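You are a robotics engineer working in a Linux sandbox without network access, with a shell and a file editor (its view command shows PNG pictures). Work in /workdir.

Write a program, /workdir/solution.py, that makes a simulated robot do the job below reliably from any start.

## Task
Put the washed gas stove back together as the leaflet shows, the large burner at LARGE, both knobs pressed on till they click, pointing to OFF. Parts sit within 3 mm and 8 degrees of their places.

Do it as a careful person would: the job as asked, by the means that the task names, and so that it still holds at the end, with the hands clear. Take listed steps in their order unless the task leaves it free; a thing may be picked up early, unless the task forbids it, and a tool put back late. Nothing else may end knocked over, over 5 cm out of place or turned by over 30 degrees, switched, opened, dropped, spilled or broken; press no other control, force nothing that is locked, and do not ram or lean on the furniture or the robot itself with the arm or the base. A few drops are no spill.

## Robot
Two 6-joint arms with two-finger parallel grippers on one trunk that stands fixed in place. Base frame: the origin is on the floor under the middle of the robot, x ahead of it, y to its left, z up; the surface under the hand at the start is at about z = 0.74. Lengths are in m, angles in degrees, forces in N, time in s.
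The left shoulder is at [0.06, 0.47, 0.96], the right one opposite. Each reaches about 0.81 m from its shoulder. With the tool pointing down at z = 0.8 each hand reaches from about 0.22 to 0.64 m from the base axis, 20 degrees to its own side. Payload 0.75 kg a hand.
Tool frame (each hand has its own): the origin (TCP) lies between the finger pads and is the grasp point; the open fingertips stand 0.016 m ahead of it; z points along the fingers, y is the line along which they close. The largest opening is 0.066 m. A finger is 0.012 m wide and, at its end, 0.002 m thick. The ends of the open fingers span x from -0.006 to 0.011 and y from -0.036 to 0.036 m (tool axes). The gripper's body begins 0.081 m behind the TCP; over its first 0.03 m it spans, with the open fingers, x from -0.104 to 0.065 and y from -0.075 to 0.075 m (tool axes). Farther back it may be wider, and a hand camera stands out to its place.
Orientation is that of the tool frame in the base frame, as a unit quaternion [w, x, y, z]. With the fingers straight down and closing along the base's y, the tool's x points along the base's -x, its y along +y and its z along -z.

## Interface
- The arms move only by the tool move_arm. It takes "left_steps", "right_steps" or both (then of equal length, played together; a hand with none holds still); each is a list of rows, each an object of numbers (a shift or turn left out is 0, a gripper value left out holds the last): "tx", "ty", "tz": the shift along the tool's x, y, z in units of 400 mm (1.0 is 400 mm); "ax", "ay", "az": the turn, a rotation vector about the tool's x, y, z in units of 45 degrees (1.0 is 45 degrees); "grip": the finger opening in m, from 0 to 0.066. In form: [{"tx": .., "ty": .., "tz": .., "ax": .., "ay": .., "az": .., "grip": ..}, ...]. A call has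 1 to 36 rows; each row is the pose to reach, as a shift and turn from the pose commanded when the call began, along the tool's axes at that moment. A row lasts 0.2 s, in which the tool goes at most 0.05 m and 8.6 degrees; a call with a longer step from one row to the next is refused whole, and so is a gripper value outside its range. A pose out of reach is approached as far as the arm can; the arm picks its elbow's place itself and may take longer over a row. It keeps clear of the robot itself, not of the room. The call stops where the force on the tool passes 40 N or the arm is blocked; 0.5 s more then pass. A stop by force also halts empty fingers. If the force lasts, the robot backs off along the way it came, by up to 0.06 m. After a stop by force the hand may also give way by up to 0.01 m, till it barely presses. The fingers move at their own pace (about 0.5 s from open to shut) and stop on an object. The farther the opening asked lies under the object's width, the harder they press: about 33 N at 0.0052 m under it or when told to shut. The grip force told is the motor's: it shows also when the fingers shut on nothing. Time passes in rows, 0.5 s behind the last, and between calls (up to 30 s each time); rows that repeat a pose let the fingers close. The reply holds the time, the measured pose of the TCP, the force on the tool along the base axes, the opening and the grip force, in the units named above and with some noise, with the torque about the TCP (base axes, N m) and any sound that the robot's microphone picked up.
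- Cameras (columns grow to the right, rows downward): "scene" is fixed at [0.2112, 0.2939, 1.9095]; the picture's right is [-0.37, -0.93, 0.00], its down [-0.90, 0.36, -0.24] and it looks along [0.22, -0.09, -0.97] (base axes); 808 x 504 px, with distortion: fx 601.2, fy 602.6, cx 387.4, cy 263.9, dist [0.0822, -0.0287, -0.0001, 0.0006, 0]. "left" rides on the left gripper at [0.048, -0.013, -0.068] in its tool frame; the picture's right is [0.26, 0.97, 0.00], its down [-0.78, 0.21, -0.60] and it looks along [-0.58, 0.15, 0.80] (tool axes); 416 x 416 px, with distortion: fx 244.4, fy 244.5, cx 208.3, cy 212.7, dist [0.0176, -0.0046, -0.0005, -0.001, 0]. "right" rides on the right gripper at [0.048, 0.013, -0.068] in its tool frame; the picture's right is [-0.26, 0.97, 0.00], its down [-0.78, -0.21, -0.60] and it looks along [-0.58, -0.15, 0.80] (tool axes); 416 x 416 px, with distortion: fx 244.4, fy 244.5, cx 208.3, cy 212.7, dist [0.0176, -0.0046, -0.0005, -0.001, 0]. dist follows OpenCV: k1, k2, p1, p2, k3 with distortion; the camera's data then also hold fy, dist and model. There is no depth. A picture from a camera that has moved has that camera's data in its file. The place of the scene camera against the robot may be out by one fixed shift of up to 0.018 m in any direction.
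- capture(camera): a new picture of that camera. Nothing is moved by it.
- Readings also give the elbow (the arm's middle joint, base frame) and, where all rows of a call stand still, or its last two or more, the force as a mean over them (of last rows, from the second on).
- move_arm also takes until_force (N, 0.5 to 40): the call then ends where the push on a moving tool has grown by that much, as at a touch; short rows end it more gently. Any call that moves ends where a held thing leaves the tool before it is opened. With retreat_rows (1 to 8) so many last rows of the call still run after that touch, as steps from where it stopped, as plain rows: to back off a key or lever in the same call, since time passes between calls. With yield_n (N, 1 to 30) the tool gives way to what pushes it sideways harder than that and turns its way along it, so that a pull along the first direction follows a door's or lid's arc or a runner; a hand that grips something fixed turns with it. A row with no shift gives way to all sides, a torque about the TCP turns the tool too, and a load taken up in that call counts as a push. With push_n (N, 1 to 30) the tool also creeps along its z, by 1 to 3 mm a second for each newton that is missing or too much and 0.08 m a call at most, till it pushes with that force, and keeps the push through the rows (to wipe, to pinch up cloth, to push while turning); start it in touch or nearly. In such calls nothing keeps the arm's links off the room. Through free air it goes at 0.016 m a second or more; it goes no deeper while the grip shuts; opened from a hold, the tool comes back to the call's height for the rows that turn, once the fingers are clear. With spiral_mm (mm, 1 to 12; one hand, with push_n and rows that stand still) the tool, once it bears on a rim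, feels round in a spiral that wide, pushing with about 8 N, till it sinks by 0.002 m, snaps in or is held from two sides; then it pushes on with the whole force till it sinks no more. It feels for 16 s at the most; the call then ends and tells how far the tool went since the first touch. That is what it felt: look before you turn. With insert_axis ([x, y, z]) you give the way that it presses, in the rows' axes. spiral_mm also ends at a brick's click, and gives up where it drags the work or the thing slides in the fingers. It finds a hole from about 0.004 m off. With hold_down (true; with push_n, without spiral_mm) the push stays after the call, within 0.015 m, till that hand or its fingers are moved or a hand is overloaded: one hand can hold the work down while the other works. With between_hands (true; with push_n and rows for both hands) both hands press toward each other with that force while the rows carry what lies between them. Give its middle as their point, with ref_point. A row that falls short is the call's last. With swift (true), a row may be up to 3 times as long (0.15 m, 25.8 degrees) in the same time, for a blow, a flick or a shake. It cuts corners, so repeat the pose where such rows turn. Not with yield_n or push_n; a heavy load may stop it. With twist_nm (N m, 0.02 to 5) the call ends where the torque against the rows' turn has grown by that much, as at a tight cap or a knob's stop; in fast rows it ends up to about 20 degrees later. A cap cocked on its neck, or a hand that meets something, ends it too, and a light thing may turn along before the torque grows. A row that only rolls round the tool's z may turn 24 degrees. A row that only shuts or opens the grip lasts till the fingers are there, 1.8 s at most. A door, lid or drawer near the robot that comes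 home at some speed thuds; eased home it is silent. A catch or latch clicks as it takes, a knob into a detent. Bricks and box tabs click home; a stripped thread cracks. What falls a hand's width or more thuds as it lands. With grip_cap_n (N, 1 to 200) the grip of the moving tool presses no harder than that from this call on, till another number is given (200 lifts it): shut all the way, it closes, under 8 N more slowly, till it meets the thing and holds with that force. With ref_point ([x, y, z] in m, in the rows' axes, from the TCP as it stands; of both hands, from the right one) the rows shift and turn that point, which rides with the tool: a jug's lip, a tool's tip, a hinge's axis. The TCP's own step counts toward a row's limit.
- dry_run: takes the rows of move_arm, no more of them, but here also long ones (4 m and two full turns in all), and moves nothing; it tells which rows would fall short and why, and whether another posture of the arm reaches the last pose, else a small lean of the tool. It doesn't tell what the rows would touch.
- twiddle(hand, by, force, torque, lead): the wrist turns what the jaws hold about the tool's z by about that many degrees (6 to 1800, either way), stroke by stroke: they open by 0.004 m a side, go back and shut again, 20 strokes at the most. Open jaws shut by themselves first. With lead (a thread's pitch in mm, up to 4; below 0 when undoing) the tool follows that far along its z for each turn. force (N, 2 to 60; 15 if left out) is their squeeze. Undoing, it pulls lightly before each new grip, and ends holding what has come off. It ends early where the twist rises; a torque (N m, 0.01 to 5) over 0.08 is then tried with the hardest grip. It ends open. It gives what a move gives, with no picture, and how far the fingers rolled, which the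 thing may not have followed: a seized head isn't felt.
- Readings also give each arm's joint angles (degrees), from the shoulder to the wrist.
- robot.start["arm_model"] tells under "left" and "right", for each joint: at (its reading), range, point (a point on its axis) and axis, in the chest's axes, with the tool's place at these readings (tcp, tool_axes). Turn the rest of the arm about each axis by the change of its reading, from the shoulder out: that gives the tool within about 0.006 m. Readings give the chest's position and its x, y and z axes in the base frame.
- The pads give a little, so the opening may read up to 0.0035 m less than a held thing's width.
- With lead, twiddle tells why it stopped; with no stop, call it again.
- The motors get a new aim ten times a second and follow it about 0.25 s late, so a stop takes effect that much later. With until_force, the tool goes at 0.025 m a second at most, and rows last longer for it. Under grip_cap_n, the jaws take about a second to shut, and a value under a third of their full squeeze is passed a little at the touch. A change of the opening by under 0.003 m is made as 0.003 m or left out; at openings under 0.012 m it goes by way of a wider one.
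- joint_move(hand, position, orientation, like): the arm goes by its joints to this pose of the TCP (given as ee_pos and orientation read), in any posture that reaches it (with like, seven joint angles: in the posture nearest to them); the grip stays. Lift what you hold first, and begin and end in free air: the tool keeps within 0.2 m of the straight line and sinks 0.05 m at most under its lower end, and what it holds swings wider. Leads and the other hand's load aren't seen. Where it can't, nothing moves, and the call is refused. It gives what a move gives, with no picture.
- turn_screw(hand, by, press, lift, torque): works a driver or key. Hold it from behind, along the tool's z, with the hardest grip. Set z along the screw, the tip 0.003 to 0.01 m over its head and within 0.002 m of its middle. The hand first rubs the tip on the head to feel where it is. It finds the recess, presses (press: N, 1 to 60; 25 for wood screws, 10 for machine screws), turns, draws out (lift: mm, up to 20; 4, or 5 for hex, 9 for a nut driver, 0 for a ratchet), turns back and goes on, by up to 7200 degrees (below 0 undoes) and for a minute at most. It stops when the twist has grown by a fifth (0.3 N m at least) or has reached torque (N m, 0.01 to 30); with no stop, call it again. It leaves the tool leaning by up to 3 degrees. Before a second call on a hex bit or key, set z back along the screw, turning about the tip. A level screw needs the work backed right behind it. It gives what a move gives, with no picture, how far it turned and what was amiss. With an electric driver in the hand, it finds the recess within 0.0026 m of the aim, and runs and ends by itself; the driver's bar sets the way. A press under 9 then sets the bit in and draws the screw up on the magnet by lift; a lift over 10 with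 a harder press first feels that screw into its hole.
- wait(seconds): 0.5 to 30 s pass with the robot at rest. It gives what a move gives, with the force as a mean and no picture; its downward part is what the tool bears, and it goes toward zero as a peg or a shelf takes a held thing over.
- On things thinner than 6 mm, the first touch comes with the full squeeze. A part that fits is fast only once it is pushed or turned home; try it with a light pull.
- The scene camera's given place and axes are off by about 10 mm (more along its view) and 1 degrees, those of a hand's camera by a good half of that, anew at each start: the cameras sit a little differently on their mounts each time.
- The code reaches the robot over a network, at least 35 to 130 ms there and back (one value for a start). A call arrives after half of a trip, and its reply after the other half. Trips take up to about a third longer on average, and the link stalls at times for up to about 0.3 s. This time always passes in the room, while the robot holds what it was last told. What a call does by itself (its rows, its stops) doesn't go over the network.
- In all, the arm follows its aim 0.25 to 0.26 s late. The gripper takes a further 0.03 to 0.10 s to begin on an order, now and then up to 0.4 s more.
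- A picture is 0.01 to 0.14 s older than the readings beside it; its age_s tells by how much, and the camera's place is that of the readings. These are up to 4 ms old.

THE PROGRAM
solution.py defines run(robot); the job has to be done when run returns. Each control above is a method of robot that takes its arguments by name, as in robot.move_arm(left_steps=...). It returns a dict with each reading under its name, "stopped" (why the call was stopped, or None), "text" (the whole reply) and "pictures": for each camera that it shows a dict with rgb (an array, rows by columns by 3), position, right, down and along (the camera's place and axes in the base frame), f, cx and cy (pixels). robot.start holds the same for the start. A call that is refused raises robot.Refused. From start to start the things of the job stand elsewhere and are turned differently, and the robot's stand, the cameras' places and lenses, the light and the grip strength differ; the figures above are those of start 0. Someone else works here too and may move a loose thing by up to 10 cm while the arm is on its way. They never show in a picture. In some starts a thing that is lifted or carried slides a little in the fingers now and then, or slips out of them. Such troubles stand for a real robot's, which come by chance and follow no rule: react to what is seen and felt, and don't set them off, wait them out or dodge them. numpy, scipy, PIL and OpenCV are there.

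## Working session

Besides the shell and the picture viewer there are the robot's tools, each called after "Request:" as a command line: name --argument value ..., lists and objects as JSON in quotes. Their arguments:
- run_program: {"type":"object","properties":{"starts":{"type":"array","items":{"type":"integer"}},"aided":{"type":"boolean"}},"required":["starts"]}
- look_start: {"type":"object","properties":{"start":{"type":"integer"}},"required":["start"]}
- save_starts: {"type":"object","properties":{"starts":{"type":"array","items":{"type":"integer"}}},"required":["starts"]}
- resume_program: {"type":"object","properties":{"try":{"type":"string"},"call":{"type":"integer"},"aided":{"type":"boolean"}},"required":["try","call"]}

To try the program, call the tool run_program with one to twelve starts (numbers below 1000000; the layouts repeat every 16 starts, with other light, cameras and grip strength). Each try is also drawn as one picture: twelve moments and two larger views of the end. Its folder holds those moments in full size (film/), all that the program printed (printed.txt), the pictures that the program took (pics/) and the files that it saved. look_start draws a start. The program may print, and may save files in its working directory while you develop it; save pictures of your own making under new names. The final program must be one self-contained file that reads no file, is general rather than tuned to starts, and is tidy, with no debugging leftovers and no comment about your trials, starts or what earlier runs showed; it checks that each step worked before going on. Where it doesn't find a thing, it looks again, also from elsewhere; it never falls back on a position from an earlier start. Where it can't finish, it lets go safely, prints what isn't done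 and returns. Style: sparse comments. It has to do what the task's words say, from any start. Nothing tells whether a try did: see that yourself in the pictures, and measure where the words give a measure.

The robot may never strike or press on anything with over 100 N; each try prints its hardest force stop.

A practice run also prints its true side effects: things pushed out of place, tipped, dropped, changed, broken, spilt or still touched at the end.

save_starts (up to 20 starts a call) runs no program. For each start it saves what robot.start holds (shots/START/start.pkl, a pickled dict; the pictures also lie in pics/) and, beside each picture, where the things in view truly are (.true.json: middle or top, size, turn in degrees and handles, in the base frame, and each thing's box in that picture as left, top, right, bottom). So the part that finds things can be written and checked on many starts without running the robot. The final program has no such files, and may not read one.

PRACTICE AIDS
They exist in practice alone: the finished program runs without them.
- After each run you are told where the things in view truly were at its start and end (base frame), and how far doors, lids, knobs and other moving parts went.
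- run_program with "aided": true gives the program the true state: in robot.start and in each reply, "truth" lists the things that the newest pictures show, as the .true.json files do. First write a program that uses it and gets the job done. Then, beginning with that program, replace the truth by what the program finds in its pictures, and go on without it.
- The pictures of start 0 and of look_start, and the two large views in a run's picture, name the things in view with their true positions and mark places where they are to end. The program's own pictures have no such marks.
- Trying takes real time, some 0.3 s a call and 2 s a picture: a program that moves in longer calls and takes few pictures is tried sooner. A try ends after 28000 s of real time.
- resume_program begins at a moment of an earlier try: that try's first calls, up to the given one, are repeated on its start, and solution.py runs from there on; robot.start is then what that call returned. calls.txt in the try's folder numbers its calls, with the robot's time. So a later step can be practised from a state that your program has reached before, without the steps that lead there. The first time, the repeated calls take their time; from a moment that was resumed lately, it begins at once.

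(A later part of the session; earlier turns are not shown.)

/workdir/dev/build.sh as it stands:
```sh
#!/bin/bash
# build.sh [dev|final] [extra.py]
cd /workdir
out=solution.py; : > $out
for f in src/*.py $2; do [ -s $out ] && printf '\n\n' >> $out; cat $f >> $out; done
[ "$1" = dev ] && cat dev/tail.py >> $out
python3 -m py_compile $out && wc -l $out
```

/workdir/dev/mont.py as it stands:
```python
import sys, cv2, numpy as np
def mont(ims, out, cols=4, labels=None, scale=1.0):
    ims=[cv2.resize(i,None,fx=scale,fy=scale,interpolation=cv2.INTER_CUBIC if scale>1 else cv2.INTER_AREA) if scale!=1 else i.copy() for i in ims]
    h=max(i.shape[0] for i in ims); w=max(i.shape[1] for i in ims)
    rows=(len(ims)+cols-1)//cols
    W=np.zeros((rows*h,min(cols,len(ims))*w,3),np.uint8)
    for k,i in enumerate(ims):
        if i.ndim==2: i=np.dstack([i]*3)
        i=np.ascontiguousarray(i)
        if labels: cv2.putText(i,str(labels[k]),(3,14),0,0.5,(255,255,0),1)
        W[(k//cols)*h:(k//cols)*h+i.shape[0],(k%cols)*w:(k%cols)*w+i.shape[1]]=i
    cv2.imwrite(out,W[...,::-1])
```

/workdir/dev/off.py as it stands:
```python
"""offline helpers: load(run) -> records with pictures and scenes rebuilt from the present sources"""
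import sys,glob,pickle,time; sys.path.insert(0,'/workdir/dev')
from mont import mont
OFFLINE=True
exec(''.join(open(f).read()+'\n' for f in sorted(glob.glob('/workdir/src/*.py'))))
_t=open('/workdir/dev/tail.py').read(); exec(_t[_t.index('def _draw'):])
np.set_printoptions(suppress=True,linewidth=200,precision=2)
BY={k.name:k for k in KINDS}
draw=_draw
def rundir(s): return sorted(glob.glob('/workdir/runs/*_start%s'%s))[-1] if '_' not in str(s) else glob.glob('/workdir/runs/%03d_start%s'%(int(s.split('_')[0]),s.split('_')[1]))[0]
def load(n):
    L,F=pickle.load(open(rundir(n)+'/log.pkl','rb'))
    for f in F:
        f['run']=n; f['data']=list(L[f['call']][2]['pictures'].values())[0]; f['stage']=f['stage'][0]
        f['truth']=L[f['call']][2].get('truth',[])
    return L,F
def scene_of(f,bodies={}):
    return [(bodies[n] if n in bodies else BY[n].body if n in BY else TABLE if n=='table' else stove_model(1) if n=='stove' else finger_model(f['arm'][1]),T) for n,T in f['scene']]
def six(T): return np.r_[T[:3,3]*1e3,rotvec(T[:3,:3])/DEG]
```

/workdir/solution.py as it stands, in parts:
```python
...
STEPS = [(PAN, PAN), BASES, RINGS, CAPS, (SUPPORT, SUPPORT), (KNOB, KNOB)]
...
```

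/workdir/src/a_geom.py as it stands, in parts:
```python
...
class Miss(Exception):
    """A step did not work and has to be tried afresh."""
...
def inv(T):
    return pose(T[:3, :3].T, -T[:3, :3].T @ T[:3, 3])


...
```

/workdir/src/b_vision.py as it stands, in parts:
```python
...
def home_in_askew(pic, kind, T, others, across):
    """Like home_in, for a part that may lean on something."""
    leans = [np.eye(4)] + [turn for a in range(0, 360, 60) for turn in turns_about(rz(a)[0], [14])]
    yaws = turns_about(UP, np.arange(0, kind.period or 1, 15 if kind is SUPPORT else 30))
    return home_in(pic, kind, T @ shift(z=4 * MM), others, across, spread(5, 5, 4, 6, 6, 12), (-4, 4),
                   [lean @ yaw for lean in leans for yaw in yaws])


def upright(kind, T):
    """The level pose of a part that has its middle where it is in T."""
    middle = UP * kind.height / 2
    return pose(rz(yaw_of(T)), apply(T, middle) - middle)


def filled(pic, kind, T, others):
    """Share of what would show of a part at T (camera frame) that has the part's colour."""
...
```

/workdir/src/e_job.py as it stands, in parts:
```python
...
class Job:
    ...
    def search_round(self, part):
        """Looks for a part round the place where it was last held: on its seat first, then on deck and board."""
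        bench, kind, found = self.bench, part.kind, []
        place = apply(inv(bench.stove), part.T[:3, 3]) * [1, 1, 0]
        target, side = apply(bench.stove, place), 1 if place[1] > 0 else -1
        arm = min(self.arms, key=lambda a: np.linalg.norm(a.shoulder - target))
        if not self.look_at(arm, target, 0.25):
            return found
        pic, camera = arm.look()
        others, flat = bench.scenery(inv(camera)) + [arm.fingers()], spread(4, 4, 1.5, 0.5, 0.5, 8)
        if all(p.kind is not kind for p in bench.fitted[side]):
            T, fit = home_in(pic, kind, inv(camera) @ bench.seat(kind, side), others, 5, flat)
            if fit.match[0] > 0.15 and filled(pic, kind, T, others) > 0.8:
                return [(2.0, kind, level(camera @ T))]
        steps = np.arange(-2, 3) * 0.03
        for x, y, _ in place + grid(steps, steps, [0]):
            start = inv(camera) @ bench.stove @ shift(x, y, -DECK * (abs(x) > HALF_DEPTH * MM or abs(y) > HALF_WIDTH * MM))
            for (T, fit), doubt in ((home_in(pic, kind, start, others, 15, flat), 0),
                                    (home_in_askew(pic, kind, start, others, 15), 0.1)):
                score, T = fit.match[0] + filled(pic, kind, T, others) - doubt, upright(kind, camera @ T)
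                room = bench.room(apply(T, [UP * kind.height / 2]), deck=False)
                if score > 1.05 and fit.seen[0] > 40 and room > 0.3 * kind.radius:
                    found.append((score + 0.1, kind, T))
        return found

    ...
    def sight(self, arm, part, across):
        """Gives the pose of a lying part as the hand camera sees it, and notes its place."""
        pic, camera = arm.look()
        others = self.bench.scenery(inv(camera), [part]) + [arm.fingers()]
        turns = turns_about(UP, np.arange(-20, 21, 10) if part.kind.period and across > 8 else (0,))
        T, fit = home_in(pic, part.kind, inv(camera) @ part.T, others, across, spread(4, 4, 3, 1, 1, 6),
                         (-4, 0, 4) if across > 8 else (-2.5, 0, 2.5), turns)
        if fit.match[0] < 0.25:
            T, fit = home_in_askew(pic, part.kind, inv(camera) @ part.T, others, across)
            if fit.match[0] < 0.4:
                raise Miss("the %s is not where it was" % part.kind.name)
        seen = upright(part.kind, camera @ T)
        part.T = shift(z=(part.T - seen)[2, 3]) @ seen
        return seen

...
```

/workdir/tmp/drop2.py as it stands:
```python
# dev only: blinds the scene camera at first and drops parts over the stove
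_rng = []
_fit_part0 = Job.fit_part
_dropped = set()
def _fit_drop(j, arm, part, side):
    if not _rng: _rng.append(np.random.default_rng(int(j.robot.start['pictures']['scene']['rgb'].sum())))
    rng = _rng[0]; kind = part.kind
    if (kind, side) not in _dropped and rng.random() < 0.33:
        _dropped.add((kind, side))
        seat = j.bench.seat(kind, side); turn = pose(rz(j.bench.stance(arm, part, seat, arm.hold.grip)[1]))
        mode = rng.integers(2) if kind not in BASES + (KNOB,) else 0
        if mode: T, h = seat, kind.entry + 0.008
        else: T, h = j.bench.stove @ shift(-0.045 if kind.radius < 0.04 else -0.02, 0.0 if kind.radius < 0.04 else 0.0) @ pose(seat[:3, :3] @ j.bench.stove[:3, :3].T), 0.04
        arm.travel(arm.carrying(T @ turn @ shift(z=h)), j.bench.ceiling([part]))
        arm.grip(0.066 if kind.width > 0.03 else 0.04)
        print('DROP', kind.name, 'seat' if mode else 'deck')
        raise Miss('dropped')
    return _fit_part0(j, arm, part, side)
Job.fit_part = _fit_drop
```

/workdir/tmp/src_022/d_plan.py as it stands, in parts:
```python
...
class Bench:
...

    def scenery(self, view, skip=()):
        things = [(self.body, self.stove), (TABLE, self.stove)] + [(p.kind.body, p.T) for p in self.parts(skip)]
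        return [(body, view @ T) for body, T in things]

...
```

Request:
run_program --starts '[194,197,201,205,206,192]' --aided true

```text
start 194: the program ran to its end; ended at 980 s after 389 calls; force stops 0; side effects: none; picture: runs/024_start194/film.png
truly, at the start (base frame, m): table-top gas stove middle [0.59, 0.153, 0.782], turned -90.0 degrees; drip pan middle [0.45, 0.453, 0.752], turned -90.0 degrees; large burner base middle [0.413, -0.012, 0.761], turned -90.0 degrees; large flame ring middle [0.386, 0.226, 0.752], turned -136.0 degrees; large burner cap middle [0.316, 0.456, 0.754], turned 81.0 degrees; pan support middle [0.665, 0.536, 0.776], turned -174.0 degrees; drip pan middle [0.407, -0.217, 0.752], turned -136.0 degrees; small burner base middle [0.487, 0.554, 0.761], turned -1.0 degrees; small flame ring middle [0.408, 0.133, 0.752], turned 122.0 degrees; small burner cap middle [0.335, -0.087, 0.754], turned -95.0 degrees; pan support middle [0.644, -0.246, 0.776], turned -105.0 degrees; stove knob middle [0.302, 0.191, 0.758], turned 104.0 degrees; stove knob middle [0.315, 0.051, 0.758], turned -4.0 degrees; blue work board middle [0.615, 0.153, 0.743], turned -90.0 degrees
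truly, at the end (base frame, m): table-top gas stove middle [0.59, 0.153, 0.782], turned -90.0 degrees; drip pan middle [0.613, 0.252, 0.807], turned -18.0 degrees; large burner base middle [0.614, 0.253, 0.819], turned -90.0 degrees; large flame ring middle [0.386, 0.226, 0.752], turned -136.0 degrees; large burner cap middle [0.316, 0.456, 0.754], turned 81.0 degrees; pan support middle [0.665, 0.536, 0.776], turned -174.0 degrees; drip pan middle [0.612, 0.053, 0.807], turned -156.0 degrees; small burner base middle [0.54, 0.152, 0.816], turned 30.0 degrees; small flame ring middle [0.408, 0.133, 0.752], turned 122.0 degrees; small burner cap middle [0.335, -0.087, 0.754], turned -95.0 degrees; pan support middle [0.644, -0.246, 0.776], turned -105.0 degrees; stove knob middle [0.302, 0.191, 0.758], turned 104.0 degrees; stove knob middle [0.315, 0.051, 0.758], turned -4.0 degrees; tomato carton middle [0.39, 0.711, 0.759], turned -4.0 degrees
truly, parts that move: brown carton right bottom flap turns from 90 (shut) to 0 (open) degrees: -0 at the start, -0 to -0 on the way, -0 at the end
Trying again: the fingers did not close on the small burner base
256   MISS sight the small burner base is not where it was m 0.40/64
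Trying again: the small burner base is not where it was
Trying again: the fingers did not get round the small burner base
Trying again: the fingers did not close on the small burner base
Trying again: the fingers did not close on the small burner base
342   MISS sight the small burner base is not where it was m 0.37/36
Trying again: the small burner base is not where it was
Trying again: the fingers did not close on the small burner base
Trying again: the fingers did not close on the small burner base
Giving up: the small burner base could not be fitted. Not fitted: small burner base at SMALL, large flame ring at LARGE, small flame ring at SMALL, large burner cap at LARGE, small burner cap at SMALL
cpu 228 s, pictures 123

start 197: the program ran to its end; ended at 1955 s after 702 calls; force stops 0; side effects: none; picture: runs/024_start197/film.png
truly, at the start (base frame, m): table-top gas stove middle [0.559, 0.126, 0.782], turned -91.0 degrees; drip pan middle [0.424, 0.429, 0.752], turned -91.0 degrees; large burner base middle [0.503, -0.185, 0.761], turned -119.0 degrees; large flame ring middle [0.388, 0.225, 0.752], turned -110.0 degrees; large burner cap middle [0.323, 0.336, 0.754], turned -91.0 degrees; pan support middle [0.618, 0.517, 0.776], turned -34.0 degrees; drip pan middle [0.336, -0.223, 0.752], turned 161.0 degrees; small burner base middle [0.304, 0.415, 0.761], turned 8.0 degrees; small flame ring middle [0.306, 0.111, 0.752], turned 115.0 degrees; small burner cap middle [0.379, 0.07, 0.754], turned -160.0 degrees; pan support middle [0.646, -0.235, 0.776], turned 59.0 degrees; stove knob middle [0.298, 0.224, 0.758], turned -5.0 degrees; stove knob middle [0.308, -0.013, 0.758], turned 63.0 degrees; blue work board middle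 [0.583, 0.126, 0.743], turned -91.0 degrees
truly, at the end (base frame, m): table-top gas stove middle [0.559, 0.126, 0.782], turned -91.0 degrees; drip pan middle [0.583, 0.226, 0.807], turned -43.0 degrees; large burner base middle [0.583, 0.226, 0.819], turned -39.0 degrees; large burner cap middle [0.582, 0.225, 0.842], turned 33.0 degrees; pan support middle [0.582, 0.227, 0.831], turned -91.0 degrees; drip pan middle [0.579, 0.027, 0.807], turned -91.0 degrees; small burner base middle [0.579, 0.027, 0.819], turned 86.0 degrees; small flame ring middle [0.579, 0.027, 0.834], turned -165.0 degrees; small burner cap middle [0.579, 0.027, 0.842], turned 149.0 degrees; pan support middle [0.579, 0.026, 0.831], turned 89.0 degrees; stove knob middle [0.467, 0.228, 0.817], turned -92.0 degrees; stove knob middle [0.464, 0.028, 0.817], turned -91.0 degrees; tomato carton middle [0.34, 0.661, 0.759], turned -4.0 degrees; brown carton right bottom flap middle [0.325, 0.952, 0.745], turned to -0.0 degrees (shut 90.0, open 0.0); brown carton back bottom flap middle [0.321, 0.988, 0.752], turned to 0.0 degrees (shut 90.0, open 0.0)
truly, parts that move: brown carton right bottom flap turns from 90 (shut) to 0 (open) degrees: -0 at the start, -0 to -0 on the way, -0 at the end; brown carton back bottom flap turns from 90 (shut) to 0 (open) degrees: 0 at the start, 0 to 0 on the way, 0 at the end; brown carton right wall turns from 90 (shut) to 0 (open) degrees: 2 at the start, 2 to 2 on the way, 2 at the end; brown carton back wall turns from 90 (shut) to 0 (open) degrees: 178 at the start, 178 to 178 on the way, 178 at the end
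Trying again: the left arm was stopped: stopped in row 22 (left hand): the held thing left the tool; the commanded pose is now the measured one
DROP pan support deck
Trying again: dropped
DROP pan support seat
Trying again: dropped
DROP knob deck
Trying again: dropped
DROP knob deck
Trying again: dropped
635   MISS sight the knob is not where it was m 0.23/114
Trying again: the knob is not where it was
cpu 773 s, pictures 230

start 201: the program ran to its end; ended at 1212 s after 421 calls; force stops 0; side effects: none; picture: runs/024_start201/film.png
truly, at the start (base frame, m): table-top gas stove middle [0.567, 0.026, 0.782], turned -90.0 degrees; drip pan middle [0.365, 0.372, 0.752], turned -86.0 degrees; large burner base middle [0.394, -0.048, 0.761], turned -37.0 degrees; large flame ring middle [0.298, -0.012, 0.752], turned 1.0 degrees; large burner cap middle [0.289, 0.251, 0.754], turned 69.0 degrees; pan support middle [0.62, 0.394, 0.776], turned -81.0 degrees; drip pan middle [0.409, -0.3, 0.752], turned -13.0 degrees; small burner base middle [0.389, 0.19, 0.761], turned -90.0 degrees; small flame ring middle [0.284, 0.061, 0.752], turned -7.0 degrees; small burner cap middle [0.289, -0.257, 0.754], turned -24.0 degrees; pan support middle [0.647, -0.3, 0.776], turned 119.0 degrees; stove knob middle [0.345, 0.052, 0.758], turned 11.0 degrees; stove knob middle [0.322, -0.123, 0.758], turned 170.0 degrees; blue work board middle [0.592, 0.026, 0.743], turned -90.0 degrees
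truly, at the end (base frame, m): table-top gas stove middle [0.567, 0.026, 0.782], turned -90.0 degrees; drip pan middle [0.589, 0.127, 0.807], turned 24.0 degrees; large burner base middle [0.589, 0.127, 0.819], turned -47.0 degrees; large flame ring middle [0.298, -0.012, 0.752], turned 1.0 degrees; large burner cap middle [0.289, 0.251, 0.754], turned 69.0 degrees; pan support middle [0.62, 0.394, 0.776], turned -81.0 degrees; drip pan middle [0.59, -0.074, 0.807], turned -102.0 degrees; small burner base middle [0.514, 0.026, 0.816], turned 141.0 degrees; small flame ring middle [0.284, 0.061, 0.752], turned -7.0 degrees; small burner cap middle [0.289, -0.257, 0.754], turned -24.0 degrees; pan support middle [0.647, -0.3, 0.776], turned 119.0 degrees; stove knob middle [0.345, 0.052, 0.758], turned 11.0 degrees; stove knob middle [0.322, -0.123, 0.758], turned 170.0 degrees; tomato carton middle [0.34, 0.611, 0.759], turned -4.0 degrees; brown carton right bottom flap middle [0.325, 0.902, 0.745], turned to -0.0 degrees (shut 90.0, open 0.0); brown carton back bottom flap middle [0.321, 0.938, 0.752], turned to 0.0 degrees (shut 90.0, open 0.0)
truly, parts that move: brown carton right bottom flap turns from 90 (shut) to 0 (open) degrees: -0 at the start, -0 to -0 on the way, -0 at the end; brown carton back bottom flap turns from 90 (shut) to 0 (open) degrees: 0 at the start, 0 to 0 on the way, 0 at the end
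Trying again: the fingers did not close on the small burner base
220   MISS sight the small burner base is not where it was m 0.32/33
Trying again: the small burner base is not where it was
Trying again: the fingers did not close on the small burner base
Trying again: the fingers did not close on the small burner base
Trying again: the fingers did not close on the small burner base
Trying again: the fingers did not close on the small burner base
Trying again: the fingers did not close on the small burner base
Trying again: the fingers did not close on the small burner base
Trying again: the fingers did not close on the small burner base
Giving up: the small burner base could not be fitted. Not fitted: small burner base at SMALL, large flame ring at LARGE, small flame ring at SMALL, large burner cap at LARGE, small burner cap at SMALL
cpu 263 s, pictures 125

start 205: the program ran to its end; ended at 1402 s after 552 calls; force stops 0; side effects: none; picture: runs/024_start205/film.png
truly, at the start (base frame, m): table-top gas stove middle [0.62, 0.19, 0.782], turned -88.0 degrees; drip pan middle [0.46, 0.508, 0.752], turned 66.0 degrees; large burner base middle [0.417, 0.004, 0.761], turned -89.0 degrees; large flame ring middle [0.401, 0.201, 0.752], turned 34.0 degrees; large burner cap middle [0.331, 0.393, 0.754], turned 93.0 degrees; pan support middle [0.68, 0.562, 0.776], turned -105.0 degrees; drip pan middle [0.499, -0.195, 0.752], turned 1.0 degrees; small burner base middle [0.434, 0.331, 0.761], turned -108.0 degrees; small flame ring middle [0.504, -0.087, 0.752], turned -8.0 degrees; small burner cap middle [0.377, -0.129, 0.754], turned 26.0 degrees; pan support middle [0.706, -0.12, 0.776], turned 108.0 degrees; stove knob middle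 [0.374, 0.331, 0.758], turned -80.0 degrees; stove knob middle [0.353, 0.091, 0.758], turned 80.0 degrees; blue work board middle [0.644, 0.191, 0.743], turned -88.0 degrees
truly, at the end (base frame, m): table-top gas stove middle [0.62, 0.19, 0.782], turned -88.0 degrees; drip pan middle [0.638, 0.291, 0.807], turned 115.0 degrees; large burner base middle [0.638, 0.29, 0.819], turned -69.0 degrees; large flame ring middle [0.637, 0.291, 0.834], turned -25.0 degrees; large burner cap middle [0.637, 0.291, 0.842], turned -35.0 degrees; pan support middle [0.637, 0.29, 0.831], turned -178.0 degrees; drip pan middle [0.645, 0.092, 0.807], turned -31.0 degrees; small burner base middle [0.646, 0.091, 0.819], turned -167.0 degrees; small flame ring middle [0.646, 0.091, 0.834], turned -17.0 degrees; small burner cap middle [0.645, 0.091, 0.842], turned 57.0 degrees; pan support middle [0.645, 0.091, 0.831], turned 92.0 degrees; stove knob middle [0.523, 0.286, 0.817], turned -88.0 degrees; stove knob middle [0.529, 0.087, 0.817], turned -90.0 degrees
DROP drip pan seat
Trying again: dropped
 93   MISS sight the drip pan is not where it was m 0.39/398
Trying again: the drip pan is not where it was
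cpu 357 s, pictures 185

start 206: the program ran to its end; ended at 902 s after 265 calls; force stops 0; side effects: none; picture: runs/024_start206/film.png
truly, at the start (base frame, m): table-top gas stove middle [0.599, 0.092, 0.782], turned -90.0 degrees; drip pan middle [0.442, 0.427, 0.752], turned 20.0 degrees; large burner base middle [0.422, -0.073, 0.761], turned -90.0 degrees; large flame ring middle [0.421, 0.147, 0.752], turned -90.0 degrees; large burner cap middle [0.346, 0.285, 0.754], turned 26.0 degrees; pan support middle [0.639, 0.433, 0.776], turned 42.0 degrees; drip pan middle [0.382, -0.247, 0.752], turned -171.0 degrees; small burner base middle [0.352, 0.102, 0.761], turned 116.0 degrees; small flame ring middle [0.311, -0.02, 0.752], turned -75.0 degrees; small burner cap middle [0.51, -0.199, 0.754], turned 121.0 degrees; pan support middle [0.677, -0.254, 0.776], turned 128.0 degrees; stove knob middle [0.374, 0.21, 0.758], turned 173.0 degrees; stove knob middle [0.349, 0.04, 0.758], turned 7.0 degrees; blue work board middle [0.623, 0.092, 0.743], turned -90.0 degrees
truly, at the end (base frame, m): table-top gas stove middle [0.599, 0.092, 0.782], turned -90.0 degrees; drip pan middle [0.62, 0.193, 0.807], turned 90.0 degrees; large burner base middle [0.546, 0.091, 0.816], turned -80.0 degrees; large flame ring middle [0.421, 0.147, 0.752], turned -90.0 degrees; large burner cap middle [0.346, 0.285, 0.754], turned 26.0 degrees; pan support middle [0.639, 0.433, 0.776], turned 42.0 degrees; drip pan middle [0.621, -0.008, 0.807], turned -46.0 degrees; small burner base middle [0.352, 0.102, 0.761], turned 116.0 degrees; small flame ring middle [0.311, -0.02, 0.752], turned -75.0 degrees; small burner cap middle [0.51, -0.199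, 0.754], turned 121.0 degrees; pan support middle [0.677, -0.254, 0.776], turned 128.0 degrees; stove knob middle [0.374, 0.21, 0.758], turned 173.0 degrees; stove knob middle [0.349, 0.04, 0.758], turned 7.0 degrees; tomato carton middle [0.39, 0.661, 0.759], turned -4.0 degrees
209   MISS sight the large burner base is not where it was m 0.21/87
Trying again: the large burner base is not where it was
220   MISS sight the large burner base is not where it was m 0.24/90
Trying again: the large burner base is not where it was
231   MISS sight the large burner base is not where it was m 0.22/81
Trying again: the large burner base is not where it was
242   MISS sight the large burner base is not where it was m 0.27/85
Trying again: the large burner base is not where it was
253   MISS sight the large burner base is not where it was m 0.29/102
Trying again: the large burner base is not where it was
Giving up: the large burner base could not be fitted. Not fitted: large burner base at LARGE, small burner base at SMALL, large flame ring at LARGE, small flame ring at SMALL, large burner cap at LARG
cpu 294 s, pictures 82

start 192: the program ran to its end; ended at 1065 s after 423 calls; force stops 0; side effects: none; picture: runs/024_start192/film.png
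truly, at the start (base frame, m): table-top gas stove middle [0.597, 0.169, 0.782], turned -91.0 degrees; drip pan middle [0.454, 0.502, 0.752], turned -171.0 degrees; large burner base middle [0.338, -0.151, 0.761], turned 139.0 degrees; large flame ring middle [0.418, 0.113, 0.752], turned -135.0 degrees; large burner cap middle [0.361, 0.377, 0.754], turned -91.0 degrees; pan support middle [0.678, 0.507, 0.776], turned 49.0 degrees; drip pan middle [0.452, -0.129, 0.752], turned -91.0 degrees; small burner base middle [0.387, 0.282, 0.761], turned -146.0 degrees; small flame ring middle [0.305, 0.069, 0.752], turned -24.0 degrees; small burner cap middle [0.32, 0.169, 0.754], turned -177.0 degrees; pan support middle [0.646, -0.194, 0.776], turned -59.0 degrees; stove knob middle [0.315, 0.313, 0.758], turned -15.0 degrees; stove knob middle [0.372, -0.004, 0.758], turned -165.0 degrees; blue work board middle [0.622, 0.168, 0.743], turned -91.0 degrees
truly, at the end (base frame, m): table-top gas stove middle [0.597, 0.169, 0.782], turned -91.0 degrees; drip pan middle [0.621, 0.269, 0.807], turned -112.0 degrees; large burner base middle [0.621, 0.268, 0.819], turned -142.0 degrees; large flame ring middle [0.622, 0.268, 0.834], turned -156.0 degrees; large burner cap middle [0.622, 0.268, 0.842], turned 15.0 degrees; pan support middle [0.621, 0.268, 0.831], turned -1.0 degrees; drip pan middle [0.617, 0.069, 0.807], turned -61.0 degrees; small burner base middle [0.617, 0.069, 0.819], turned 114.0 degrees; small flame ring middle [0.617, 0.069, 0.834], turned 76.0 degrees; small burner cap middle [0.616, 0.07, 0.842], turned -67.0 degrees; pan support middle [0.617, 0.068, 0.831], turned -1.0 degrees; stove knob middle [0.505, 0.27, 0.817], turned -91.0 degrees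; stove knob middle [0.502, 0.07, 0.817], turned -90.0 degrees; tomato carton middle [0.39, 0.711, 0.759], turned -4.0 degrees
truly, parts that move: brown carton right bottom flap turns from 90 (shut) to 0 (open) degrees: -0 at the start, -0 to -0 on the way, -0 at the end
DROP small flame ring seat
Trying again: dropped
DROP knob deck
Trying again: dropped
DROP knob deck
Trying again: dropped
cpu 475 s, pictures 147
```

```bash
cd /workdir; python3 dev/score.py runs/024_*; for s in 194 206; do sed -n '/DROP .* burner base/,+12p' runs/024_start$s/trace.txt | cut -c1-170 | head -14; done; sed -n '/DROP drip pan/,+8p' runs/024_start205/trace.txt | cut -c1-170; grep -B8 -A8 "635   MISS" runs/024_start197/trace.txt | cut -c1-170
```

```text
024_start192 0.8 0.7 0.8 0.7 1.7 0.7 1.7 2.1 0.8 0.7 0.1 0.2 | stove moved 0 retries 3 slips 0 cpu 475 s, pictures 147
024_start194 1.4 0.0 2.0    -       -       -       -       -       -       -       -       -    | stove moved 0 retries 12 slips 0 cpu 228 s, pictures 123
024_start197 0.5 1.1 0.5 1.1 0.6 1.1 1.0 1.1 1.3 0.2 0.4 0.2 | stove moved 0 retries 10 slips 3 cpu 773 s, pictures 230
024_start201 1.0 1.0 1.0    -       -       -       -       -       -       -       -       -    | stove moved 0 retries 11 slips 0 cpu 263 s, pictures 125
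024_start205 0.7 1.5 0.5 1.3 1.4 1.3 1.4 0.5 1.4 0.5 0.7 0.7 | stove moved 0 retries 2 slips 0 cpu 357 s, pictures 185
024_start206 1.4 0.0    -       -       -       -       -       -       -       -       -       -    | stove moved 0 retries 13 slips 0 cpu 294 s, pictures 82
DROP small burner base deck
Trying again: dropped
167 SEARCH small burner base [545.8 158.2 843.1] [(1.38, [492.0, 100.0, 801.0]), (1.33, [500.0, 217.0, 801.0]), (1.26, [491.0, 155.0, 801.0])]
167 survey [('small burner base', 492, 100), ('large flame ring', 389, 231), ('small flame ring', 412, 137), ('large burner cap', 316, 464), ('small burner cap', 342, -86
167 PICK small burner base left tilt 35 t=402
169   sight [ 0.   0.  -1.9] z 53.3 pad [-3.1 12.4 73.9] m 0.40/76
171   sight [ 0.   0.  -1.8] z 53.4 pad [-2.3 -2.4 42.7] m 0.34/70
175   sight [ 0.   0.  -2.1] z 53.1 pad [-2.4  6.2 22.6] m 0.28/45
178   sight [ 0.   0.  -2.6] z 52.7 pad [-1.4  5.  22.4] m 0.34/45
181   sight [ 0.   0.  -2.6] z 52.7 pad [-1.   1.5 22. ] m 0.31/45
Trying again: the fingers did not close on the small burner base
191 SEARCH small burner base [545.8 158.2 843.1] [(1.4, [494.0, 100.0, 801.0]), (1.34, [500.0, 215.0, 801.0]), (1.27, [492.0, 152.0, 801.0])]
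191 survey [('small burner base', 494, 100), ('large flame ring', 389, 231), ('small flame ring', 412, 137), ('large burner cap', 316, 464), ('small burner cap', 342, -86
DROP large burner base deck
Trying again: dropped
141 SEARCH large burner base [550.4  93.4 840.1] [(1.33, [503.0, 136.0, 801.0]), (1.29, [501.0, 45.0, 809.0])]
141 survey [('large burner base', 503, 136), ('small burner base', 357, 101), ('large flame ring', 424, 146), ('small flame ring', 314, -22), ('large burner cap', 351, 28
141 PICK large burner base left tilt 18 t=398
143   MISS sight the large burner base is not where it was m 0.27/83
Trying again: the large burner base is not where it was
152 SEARCH large burner base [550.4  93.4 840.1] [(1.34, [503.0, 136.0, 801.0]), (1.32, [502.0, 45.0, 808.0]), (1.22, [503.0, 92.0, 801.0])]
152 survey [('large burner base', 503, 136), ('small burner base', 357, 101), ('large flame ring', 424, 146), ('small flame ring', 314, -22), ('large burner cap', 351, 28
152 PICK large burner base left tilt 24 t=440
154   MISS sight the large burner base is not where it was m 0.17/82
Trying again: the large burner base is not where it was
163 SEARCH large burner base [550.4  93.4 840.1] [(1.34, [503.0, 136.0, 801.0]), (1.31, [501.0, 45.0, 809.0])]
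DROP drip pan seat
Trying again: dropped
 75 SEARCH drip pan [641.4 286.9 825.1] [(2.0, [643.0, 284.0, 800.0])]
 89 survey [('drip pan', 643, 284), ('drip pan', 489, -211), ('large burner base', 419, 1), ('small burner base', 439, 328), ('large flame ring', 406, 197), ('small flame
 89 PICK drip pan left tilt 19 t=306
 93   MISS sight the drip pan is not where it was m 0.39/398
Trying again: the drip pan is not where it was
101 SEARCH drip pan [641.4 286.9 825.1] [(2.0, [644.0, 284.0, 800.0])]
115 survey [('drip pan', 644, 284), ('drip pan', 489, -211), ('large burner base', 419, 2), ('small burner base', 439, 328), ('large flame ring', 406, 197), ('small flame
614   sight [ 0.   0.  -0.7] z -0.7 pad [-0.7  0.8 16.5] m 0.67/123
617   hold [ 0.2 -0.2  0.8 -0.4 -0.2  0. ] lean 0.6 w 14.0 m 0.79
DROP knob deck
Trying again: dropped
629 SEARCH knob [456.1  39.  807.2] [(2.0, [458.0, 35.0, 803.0])]
629 survey [('knob', 458, 35)]
629 PICK knob left tilt 18 t=1727
631   sight [0. 0. 8.] z 65.3 pad [10.3 -7.  58.9] m 0.48/137
635   MISS sight the knob is not where it was m 0.23/114
Trying again: the knob is not where it was
644 SEARCH knob [456.1  39.  807.2] [(1.22, [449.0, 43.0, 808.0])]
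662 survey [('knob', 449, 43)]
662 PICK knob left tilt 18 t=1864
667   sight [0.  0.  0.1] z 62.1 pad [-3.2 -1.  67.6] m 0.40/135
669   sight [ 0.   0.  -0.2] z 61.7 pad [ 1.7 -1.5 39.8] m 0.36/143
671   sight [0.  0.  4.7] z 66.6 pad [-0.6  7.  12.9] m 0.59/131
673   sight [ 0.   0.  -1.2] z 60.7 pad [ 0.4 -5.2 22.4] m 0.43/138
```

```bash
cd /workdir; python3 - <<'E'
import sys; sys.path.insert(0,'dev')
from off import *
ims=[]
for run,c in (('194',167),('206',141)):
    im=cv2.imread(rundir(run)+'/fit%03d.jpg'%c)[...,::-1]; ims.append(im[250:750,150:700])
mont(ims,'tmp/a.png',2,['194','206'],0.9)
E
```

```text
(no output)
```

View /workdir/tmp/a.png

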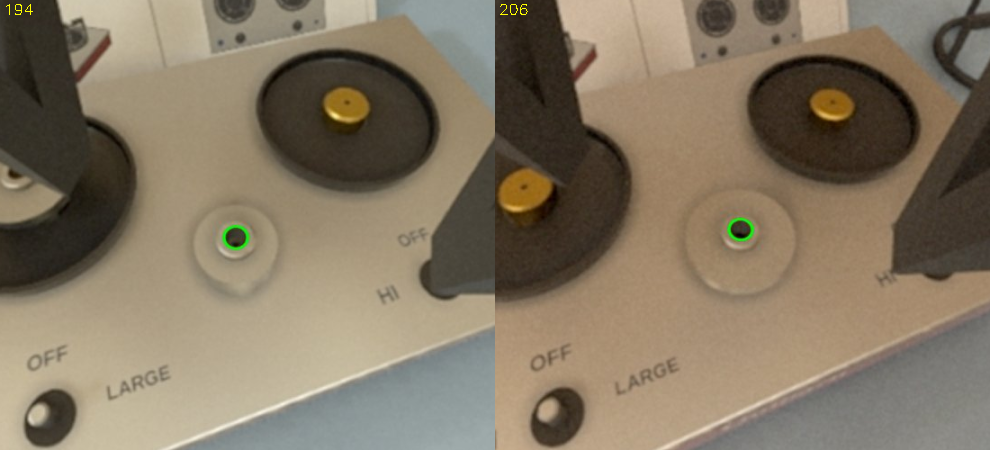

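```bash
cd /workdir; python3 - <<'E'
p='src/e_job.py'; s=open(p).read()
s=s.replace("if score > 1.05 and fit.seen[0] > 40 and room","if score > 1.05 and fit.seen[0] > 10 and room")
old=s[s.index("        if fit.match[0] < 0.25:\n            T, fit = home_in_askew"):s.index("        seen = upright(part.kind, camera @ T)")]
new='''        if fit.match[0] < 0.25 and (fit.match[0] < 0.15 or filled(pic, part.kind, T, others) < 0.93):
            T, fit = home_in_askew(pic, part.kind, inv(camera) @ part.T, others, across)
            if fit.match[0] < 0.4 and (fit.match[0] < 0.25 or filled(pic, part.kind, T, others) < 0.85):
                raise Miss("the %s is not where it was" % part.kind.name)
'''
s=s.replace(old,new)
open(p,'w').write(s)
E
sed -i 's|f\[.call.\]//60 if run!=.171. else 0|f["call"]//200|' tmp/srch2.py; (python3 tmp/srch2.py 194 206 201 & python3 tmp/srch2.py 197 192; wait)
```

```text
194 167 small burner base [([545.0, 157.0], 0.801)] -> [(1.94, [545.0, 157.0, 801.0]), (1.38, [492.0, 100.0, 801.0]), (1.32, [491.0, 243.0, 803.0]), (1.31, [494.0, 207.0, 801.0]), (1.27, [609.0, 177.0, 801.0]), (1.24, [623.0, 140.0, 801.0]), (1.18, [548.0, 119.0, 801.0]), (1.16, [479.0, 170.0, 801.0])]
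194 214 small burner base [([545.0, 157.0], 0.801)] -> [(2.0, [617.0, 261.0, 804.0])]
206 89 drip pan [([623.0, 193.0], 0.801), ([544.0, 58.0], 0.801)] -> [(1.49, [546.0, 58.0, 800.0])]
206 141 large burner base [([549.0, 91.0], 0.801)] -> [(1.97, [550.0, 91.0, 801.0]), (1.59, [505.0, 25.0, 801.0]), (1.32, [503.0, 145.0, 801.0]), (1.27, [606.0, 106.0, 801.0]), (1.22, [502.0, 71.0, 801.0])]
206 207 large burner base [([549.0, 91.0], 0.801)] -> [(1.97, [550.0, 91.0, 801.0]), (1.49, [504.0, 24.0, 802.0]), (1.26, [502.0, 144.0, 801.0]), (1.21, [614.0, 83.0, 801.0]), (1.18, [501.0, 80.0, 809.0])]
201 170 small burner base [([511.0, 26.0], 0.801)] -> [(2.0, [588.0, 127.0, 804.0])]
201 210 small burner base [([511.0, 26.0], 0.801)] -> [(1.94, [511.0, 26.0, 801.0]), (1.34, [455.0, -40.0, 808.0]), (1.33, [460.0, 90.0, 801.0]), (1.2, [541.0, 57.0, 801.0]), (1.18, [444.0, 48.0, 801.0]), (1.16, [570.0, 13.0, 801.0]), (1.15, [511.0, -10.0, 807.0])]
201 418 small burner base [([511.0, 26.0], 0.801)] -> [(1.94, [511.0, 26.0, 801.0]), (1.36, [460.0, 90.0, 801.0]), (1.34, [466.0, -25.0, 801.0]), (1.25, [507.0, -19.0, 801.0]), (1.2, [540.0, 57.0, 801.0]), (1.19, [586.0, 48.0, 801.0]), (1.18, [444.0, 52.0, 801.0])]
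197 72 drip pan [([586.0, 225.0], 0.801), ([338.0, -224.0], 0.746)] -> [(2.0, [586.0, 225.0, 801.0])]
197 201 large burner base [([505.0, -186.0], 0.746)] -> [(2.03, [507.0, -186.0, 747.0])]
197 430 pan support [([578.0, 239.0], 0.809), ([648.0, -236.0], 0.746)] -> [(2.0, [587.0, 232.0, 802.0])]
197 573 knob [([507.0, 128.0], 0.801), ([310.0, -14.0], 0.746)] -> [(1.95, [508.0, 128.0, 801.0])]
197 629 knob [([469.0, 227.0], 0.805), ([450.0, 41.0], 0.809)] -> [(2.0, [458.0, 35.0, 803.0])]
192 188 small flame ring [([621.0, 72.0], 0.828)] -> [(2.0, [626.0, 70.0, 828.0])]
192 343 knob [([550.0, 172.0], 0.801), ([375.0, -1.0], 0.746)] -> [(1.94, [550.0, 171.0, 801.0])]
```

```bash
cd /workdir; python3 - <<'E'
p='src/e_job.py'; s=open(p).read()
s=s.replace("        if all(p.kind is not kind for p in bench.fitted[side]):\n","        if kind in bench.due(side):\n")
open(p,'w').write(s)
p='src/d_plan.py'; s=open(p).read()
s=s.replace('''    def scenery(self, view''','''    def due(self, side):
        """The kinds of part that come next on one side."""
        return (STEPS + [()])[len(self.fitted[side])]

    def scenery(self, view''')
open(p,'w').write(s)
E
sed -i 's/< 0.33/< (0.8 if kind in BASES else 0.2)/' tmp/drop2.py; dev/build.sh dev tmp/drop2.py; awk 'length>125' src/*.py | wc -l; python3 -m pyflakes solution.py 2>&1 | head -3
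```

```text
1708 solution.py
1
python3.13: No module named pyflakes
```

Request:
run_program --starts '[194,201,206,200]' --aided true

```text
start 194: the program ran to its end; ended at 1142 s after 501 calls; force stops 0; side effects: none; picture: runs/025_start194/film.png
truly, at the start (base frame, m): table-top gas stove middle [0.59, 0.153, 0.782], turned -90.0 degrees; drip pan middle [0.45, 0.453, 0.752], turned -90.0 degrees; large burner base middle [0.413, -0.012, 0.761], turned -90.0 degrees; large flame ring middle [0.386, 0.226, 0.752], turned -136.0 degrees; large burner cap middle [0.316, 0.456, 0.754], turned 81.0 degrees; pan support middle [0.665, 0.536, 0.776], turned -174.0 degrees; drip pan middle [0.407, -0.217, 0.752], turned -136.0 degrees; small burner base middle [0.487, 0.554, 0.761], turned -1.0 degrees; small flame ring middle [0.408, 0.133, 0.752], turned 122.0 degrees; small burner cap middle [0.335, -0.087, 0.754], turned -95.0 degrees; pan support middle [0.644, -0.246, 0.776], turned -105.0 degrees; stove knob middle [0.302, 0.191, 0.758], turned 104.0 degrees; stove knob middle [0.315, 0.051, 0.758], turned -4.0 degrees; blue work board middle [0.615, 0.153, 0.743], turned -90.0 degrees
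truly, at the end (base frame, m): table-top gas stove middle [0.591, 0.153, 0.782], turned -90.0 degrees; drip pan middle [0.614, 0.253, 0.807], turned -19.0 degrees; large burner base middle [0.612, 0.252, 0.819], turned -78.0 degrees; large flame ring middle [0.612, 0.252, 0.834], turned 144.0 degrees; large burner cap middle [0.613, 0.253, 0.842], turned -68.0 degrees; pan support middle [0.612, 0.253, 0.831], turned 90.0 degrees; drip pan middle [0.612, 0.053, 0.807], turned -159.0 degrees; small burner base middle [0.613, 0.053, 0.819], turned -20.0 degrees; small flame ring middle [0.612, 0.053, 0.834], turned 74.0 degrees; small burner cap middle [0.612, 0.053, 0.842], turned -104.0 degrees; pan support middle [0.612, 0.053, 0.831], turned -90.0 degrees; stove knob middle [0.497, 0.253, 0.817], turned -91.0 degrees; stove knob middle [0.497, 0.053, 0.817], turned -91.0 degrees; tomato carton middle [0.39, 0.711, 0.759], turned -4.0 degrees
DROP large burner base deck
Trying again: dropped
DROP small burner base deck
Trying again: dropped
DROP large flame ring deck
Trying again: dropped
cpu 249 s, pictures 164

start 201: the program ran to its end; ended at 1297 s after 506 calls; force stops 0; side effects: none; picture: runs/025_start201/film.png
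truly, at the start (base frame, m): table-top gas stove middle [0.567, 0.026, 0.782], turned -90.0 degrees; drip pan middle [0.365, 0.372, 0.752], turned -86.0 degrees; large burner base middle [0.394, -0.048, 0.761], turned -37.0 degrees; large flame ring middle [0.298, -0.012, 0.752], turned 1.0 degrees; large burner cap middle [0.289, 0.251, 0.754], turned 69.0 degrees; pan support middle [0.62, 0.394, 0.776], turned -81.0 degrees; drip pan middle [0.409, -0.3, 0.752], turned -13.0 degrees; small burner base middle [0.389, 0.19, 0.761], turned -90.0 degrees; small flame ring middle [0.284, 0.061, 0.752], turned -7.0 degrees; small burner cap middle [0.289, -0.257, 0.754], turned -24.0 degrees; pan support middle [0.647, -0.3, 0.776], turned 119.0 degrees; stove knob middle [0.345, 0.052, 0.758], turned 11.0 degrees; stove knob middle [0.322, -0.123, 0.758], turned 170.0 degrees; blue work board middle [0.592, 0.026, 0.743], turned -90.0 degrees
truly, at the end (base frame, m): table-top gas stove middle [0.567, 0.026, 0.782], turned -90.0 degrees; drip pan middle [0.589, 0.127, 0.807], turned 24.0 degrees; large burner base middle [0.589, 0.126, 0.819], turned -48.0 degrees; large flame ring middle [0.589, 0.126, 0.834], turned 80.0 degrees; large burner cap middle [0.588, 0.127, 0.842], turned -171.0 degrees; pan support middle [0.59, 0.126, 0.831], turned -90.0 degrees; drip pan middle [0.59, -0.075, 0.807], turned -102.0 degrees; small burner base middle [0.589, -0.074, 0.819], turned 139.0 degrees; small flame ring middle [0.589, -0.075, 0.834], turned -118.0 degrees; small burner cap middle [0.589, -0.075, 0.842], turned -125.0 degrees; pan support middle [0.589, -0.075, 0.831], turned 180.0 degrees; stove knob middle [0.473, 0.126, 0.817], turned -90.0 degrees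; stove knob middle [0.474, -0.074, 0.817], turned -89.0 degrees; tomato carton middle [0.34, 0.611, 0.759], turned -4.0 degrees; brown carton right bottom flap middle [0.325, 0.902, 0.745], turned to -0.0 degrees (shut 90.0, open 0.0); brown carton back bottom flap middle [0.321, 0.938, 0.752], turned to 0.0 degrees (shut 90.0, open 0.0)
truly, parts that move: brown carton right bottom flap turns from 90 (shut) to 0 (open) degrees: -0 at the start, -0 to -0 on the way, -0 at the end; brown carton back bottom flap turns from 90 (shut) to 0 (open) degrees: 0 at the start, 0 to 0 on the way, 0 at the end
DROP small burner base deck
Trying again: dropped
DROP large flame ring deck
Trying again: dropped
DROP pan support seat
Trying again: dropped
DROP knob deck
Trying again: dropped
cpu 358 s, pictures 163

start 206: the program ran to its end; ended at 1122 s after 461 calls; force stops 0; side effects: none; picture: runs/025_start206/film.png
truly, at the start (base frame, m): table-top gas stove middle [0.599, 0.092, 0.782], turned -90.0 degrees; drip pan middle [0.442, 0.427, 0.752], turned 20.0 degrees; large burner base middle [0.422, -0.073, 0.761], turned -90.0 degrees; large flame ring middle [0.421, 0.147, 0.752], turned -90.0 degrees; large burner cap middle [0.346, 0.285, 0.754], turned 26.0 degrees; pan support middle [0.639, 0.433, 0.776], turned 42.0 degrees; drip pan middle [0.382, -0.247, 0.752], turned -171.0 degrees; small burner base middle [0.352, 0.102, 0.761], turned 116.0 degrees; small flame ring middle [0.311, -0.02, 0.752], turned -75.0 degrees; small burner cap middle [0.51, -0.199, 0.754], turned 121.0 degrees; pan support middle [0.677, -0.254, 0.776], turned 128.0 degrees; stove knob middle [0.374, 0.21, 0.758], turned 173.0 degrees; stove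 knob middle [0.349, 0.04, 0.758], turned 7.0 degrees; blue work board middle [0.623, 0.092, 0.743], turned -90.0 degrees
truly, at the end (base frame, m): table-top gas stove middle [0.599, 0.092, 0.782], turned -90.0 degrees; drip pan middle [0.62, 0.193, 0.807], turned 90.0 degrees; large burner base middle [0.621, 0.192, 0.819], turned -67.0 degrees; large flame ring middle [0.621, 0.192, 0.834], turned -99.0 degrees; large burner cap middle [0.622, 0.192, 0.842], turned -84.0 degrees; pan support middle [0.62, 0.192, 0.831], turned 1.0 degrees; drip pan middle [0.621, -0.009, 0.807], turned -61.0 degrees; small burner base middle [0.621, -0.008, 0.819], turned 17.0 degrees; small flame ring middle [0.62, -0.008, 0.834], turned -155.0 degrees; small burner cap middle [0.62, -0.009, 0.842], turned 72.0 degrees; pan support middle [0.621, -0.009, 0.831], turned 180.0 degrees; stove knob middle [0.505, 0.192, 0.817], turned -91.0 degrees; stove knob middle [0.505, -0.008, 0.817], turned -90.0 degrees; tomato carton middle [0.39, 0.661, 0.759], turned -4.0 degrees
truly, parts that move: brown carton right wall turns from 90 (shut) to 0 (open) degrees: 2 at the start, 2 to 2 on the way, 2 at the end
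Trying again: the left arm was stopped: stopped in row 8 (left hand): the held thing left the tool; the commanded pose is now the measured one
DROP large burner base deck
Trying again: dropped
DROP small burner base deck
Trying again: dropped
DROP small flame ring seat
Trying again: dropped
cpu 225 s, pictures 153

start 200: the program ran to its end; ended at 1058 s after 433 calls; force stops 0; side effects: none; picture: runs/025_start200/film.png
truly, at the start (base frame, m): table-top gas stove middle [0.565, 0.134, 0.782], turned -90.0 degrees; drip pan middle [0.389, 0.474, 0.752], turned -126.0 degrees; large burner base middle [0.39, 0.227, 0.761], turned 99.0 degrees; large flame ring middle [0.309, 0.211, 0.752], turned -91.0 degrees; large burner cap middle [0.326, 0.339, 0.754], turned -90.0 degrees; pan support middle [0.597, 0.493, 0.776], turned 139.0 degrees; drip pan middle [0.388, -0.213, 0.752], turned 126.0 degrees; small burner base middle [0.394, -0.001, 0.761], turned -30.0 degrees; small flame ring middle [0.386, 0.1, 0.752], turned 93.0 degrees; small burner cap middle [0.287, 0.118, 0.754], turned 134.0 degrees; pan support middle [0.619, -0.233, 0.776], turned 117.0 degrees; stove knob middle [0.297, 0.272, 0.758], turned -88.0 degrees; stove knob middle [0.312, -0.027, 0.758], turned -126.0 degrees; blue work board middle [0.59, 0.134, 0.743], turned -90.0 degrees
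truly, at the end (base frame, m): table-top gas stove middle [0.565, 0.134, 0.782], turned -90.0 degrees; drip pan middle [0.588, 0.235, 0.807], turned -58.0 degrees; large burner base middle [0.588, 0.234, 0.819], turned 76.0 degrees; large flame ring middle [0.588, 0.234, 0.834], turned -172.0 degrees; large burner cap middle [0.588, 0.234, 0.842], turned 34.0 degrees; pan support middle [0.587, 0.235, 0.831], turned 90.0 degrees; drip pan middle [0.588, 0.035, 0.807], turned -138.0 degrees; small burner base middle [0.587, 0.035, 0.819], turned -51.0 degrees; small flame ring middle [0.587, 0.036, 0.834], turned 36.0 degrees; small burner cap middle [0.587, 0.036, 0.842], turned -129.0 degrees; pan support middle [0.586, 0.036, 0.831], turned 180.0 degrees; stove knob middle [0.472, 0.234, 0.817], turned -89.0 degrees; stove knob middle [0.472, 0.034, 0.817], turned -90.0 degrees; tomato carton middle [0.34, 0.711, 0.759], turned -4.0 degrees; brown carton right bottom flap middle [0.325, 1.002, 0.745], turned to -0.0 degrees (shut 90.0, open 0.0)
truly, parts that move: brown carton right bottom flap turns from 90 (shut) to 0 (open) degrees: -0 at the start, -0 to -0 on the way, -0 at the end; brown carton back bottom flap turns from 90 (shut) to 0 (open) degrees: 0 at the start, 0 to 0 on the way, 0 at the end
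DROP large burner base deck
Trying again: dropped
Trying again: the left arm was stopped: stopped in row 5 (left hand): the held thing left the tool; the commanded pose is now the measured one
DROP pan support deck
Trying again: dropped
cpu 342 s, pictures 151
```

```bash
cd /workdir; python3 tmp/bias4.py runs/025_* runs/024_start192 runs/024_start197 runs/024_start205 | cut -c1-150; awk 'length>125 {print FILENAME": "FNR}' src/*.py; mkdir -p tmp/src_025; cp src/*.py tmp/src_025/; dev/build.sh final; grep -n "open(\|pickle\|truth\|print(" solution.py
```

```text
025_start194 1.4 0.6 1.2 0.4 1.2 0.6 0.4 0.6 0.6 0.6 0.3 0.3
025_start200 1.3 1.3 0.8 1.0 0.8 2.0 0.8 2.0 1.0 2.3 0.1 0.1
025_start201 0.9 1.5 0.5 0.3 0.5 1.2 1.0 1.2 1.4 1.2 0.3 0.2
025_start206 1.2 1.1 0.4 0.4 0.4 0.6 1.4 1.2 0.6 1.1 0.3 0.3
024_start192 0.8 0.7 0.8 0.7 1.7 0.7 1.7 2.1 0.8 0.7 0.1 0.2
024_start197 0.5 1.1 0.5 1.1 0.6 1.1 1.0 1.1 1.3 0.2 0.4 0.2
024_start205 0.7 1.5 0.5 1.3 1.4 1.3 1.4 0.5 1.4 0.5 0.7 0.7
drip pan           held    n=14 bias along,across [+0.4 -0.3] sd [+1.2 +0.9] z +20.4 (1.2) true [-0.1 +0.4] [+0.6 +0.8] ang 57 d 113
large burner base  held    n= 7 bias along,across [-0.1 +0.4] sd [+0.6 +0.7] z +0.7 (0.4) true [+0.3 -0.2] [+0.4 +0.5] ang 42 d 99
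small burner base  held    n= 7 bias along,across [+0.2 -0.5] sd [+0.8 +0.4] z +1.2 (0.7) true [-0.1 +0.4] [+0.6 +0.4] ang 52 d 98
large flame ring   held    n= 7 bias along,across [+0.1 -0.0] sd [+1.4 +0.4] z +0.7 (0.5) true [+0.1 -0.1] [+1.0 +0.4] ang 43 d 93
small flame ring   held    n= 7 bias along,across [+0.8 -0.3] sd [+0.8 +0.8] z +0.5 (0.4) true [-0.5 +0.4] [+0.6 +0.8] ang 56 d 93
large burner cap   held    n= 7 bias along,across [-0.2 -0.1] sd [+0.9 +0.4] z +0.9 (0.4) true [+0.2 +0.1] [+1.1 +0.5] ang 44 d 94
small burner cap   held    n= 7 bias along,across [+1.6 -0.2] sd [+0.8 +0.7] z +1.6 (2.7) true [-0.9 +0.3] [+0.6 +0.8] ang 56 d 95
pan support        held    n=14 bias along,across [+0.5 +0.0] sd [+0.5 +0.5] z +0.9 (0.5) true [-0.4 -0.1] [+0.8 +0.6] ang 48 d 152
knob               held    n=14 bias along,across [+0.3 -0.2] sd [+0.4 +0.5] z +1.3 (0.4) true [-0.2 +0.0] [+0.2 +0.2] ang 42 d 98
src/e_job.py: 304
1540 solution.py
1491:                print("Trying again:", miss)
1514:                print("Trying again:", miss)
1525:                print("Trying again:", miss)
1539:        print("Giving up: %s. Not fitted: %s." % (miss, ", ".join("%s at %s" % (k.name, b) for k, b in steps)))
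```

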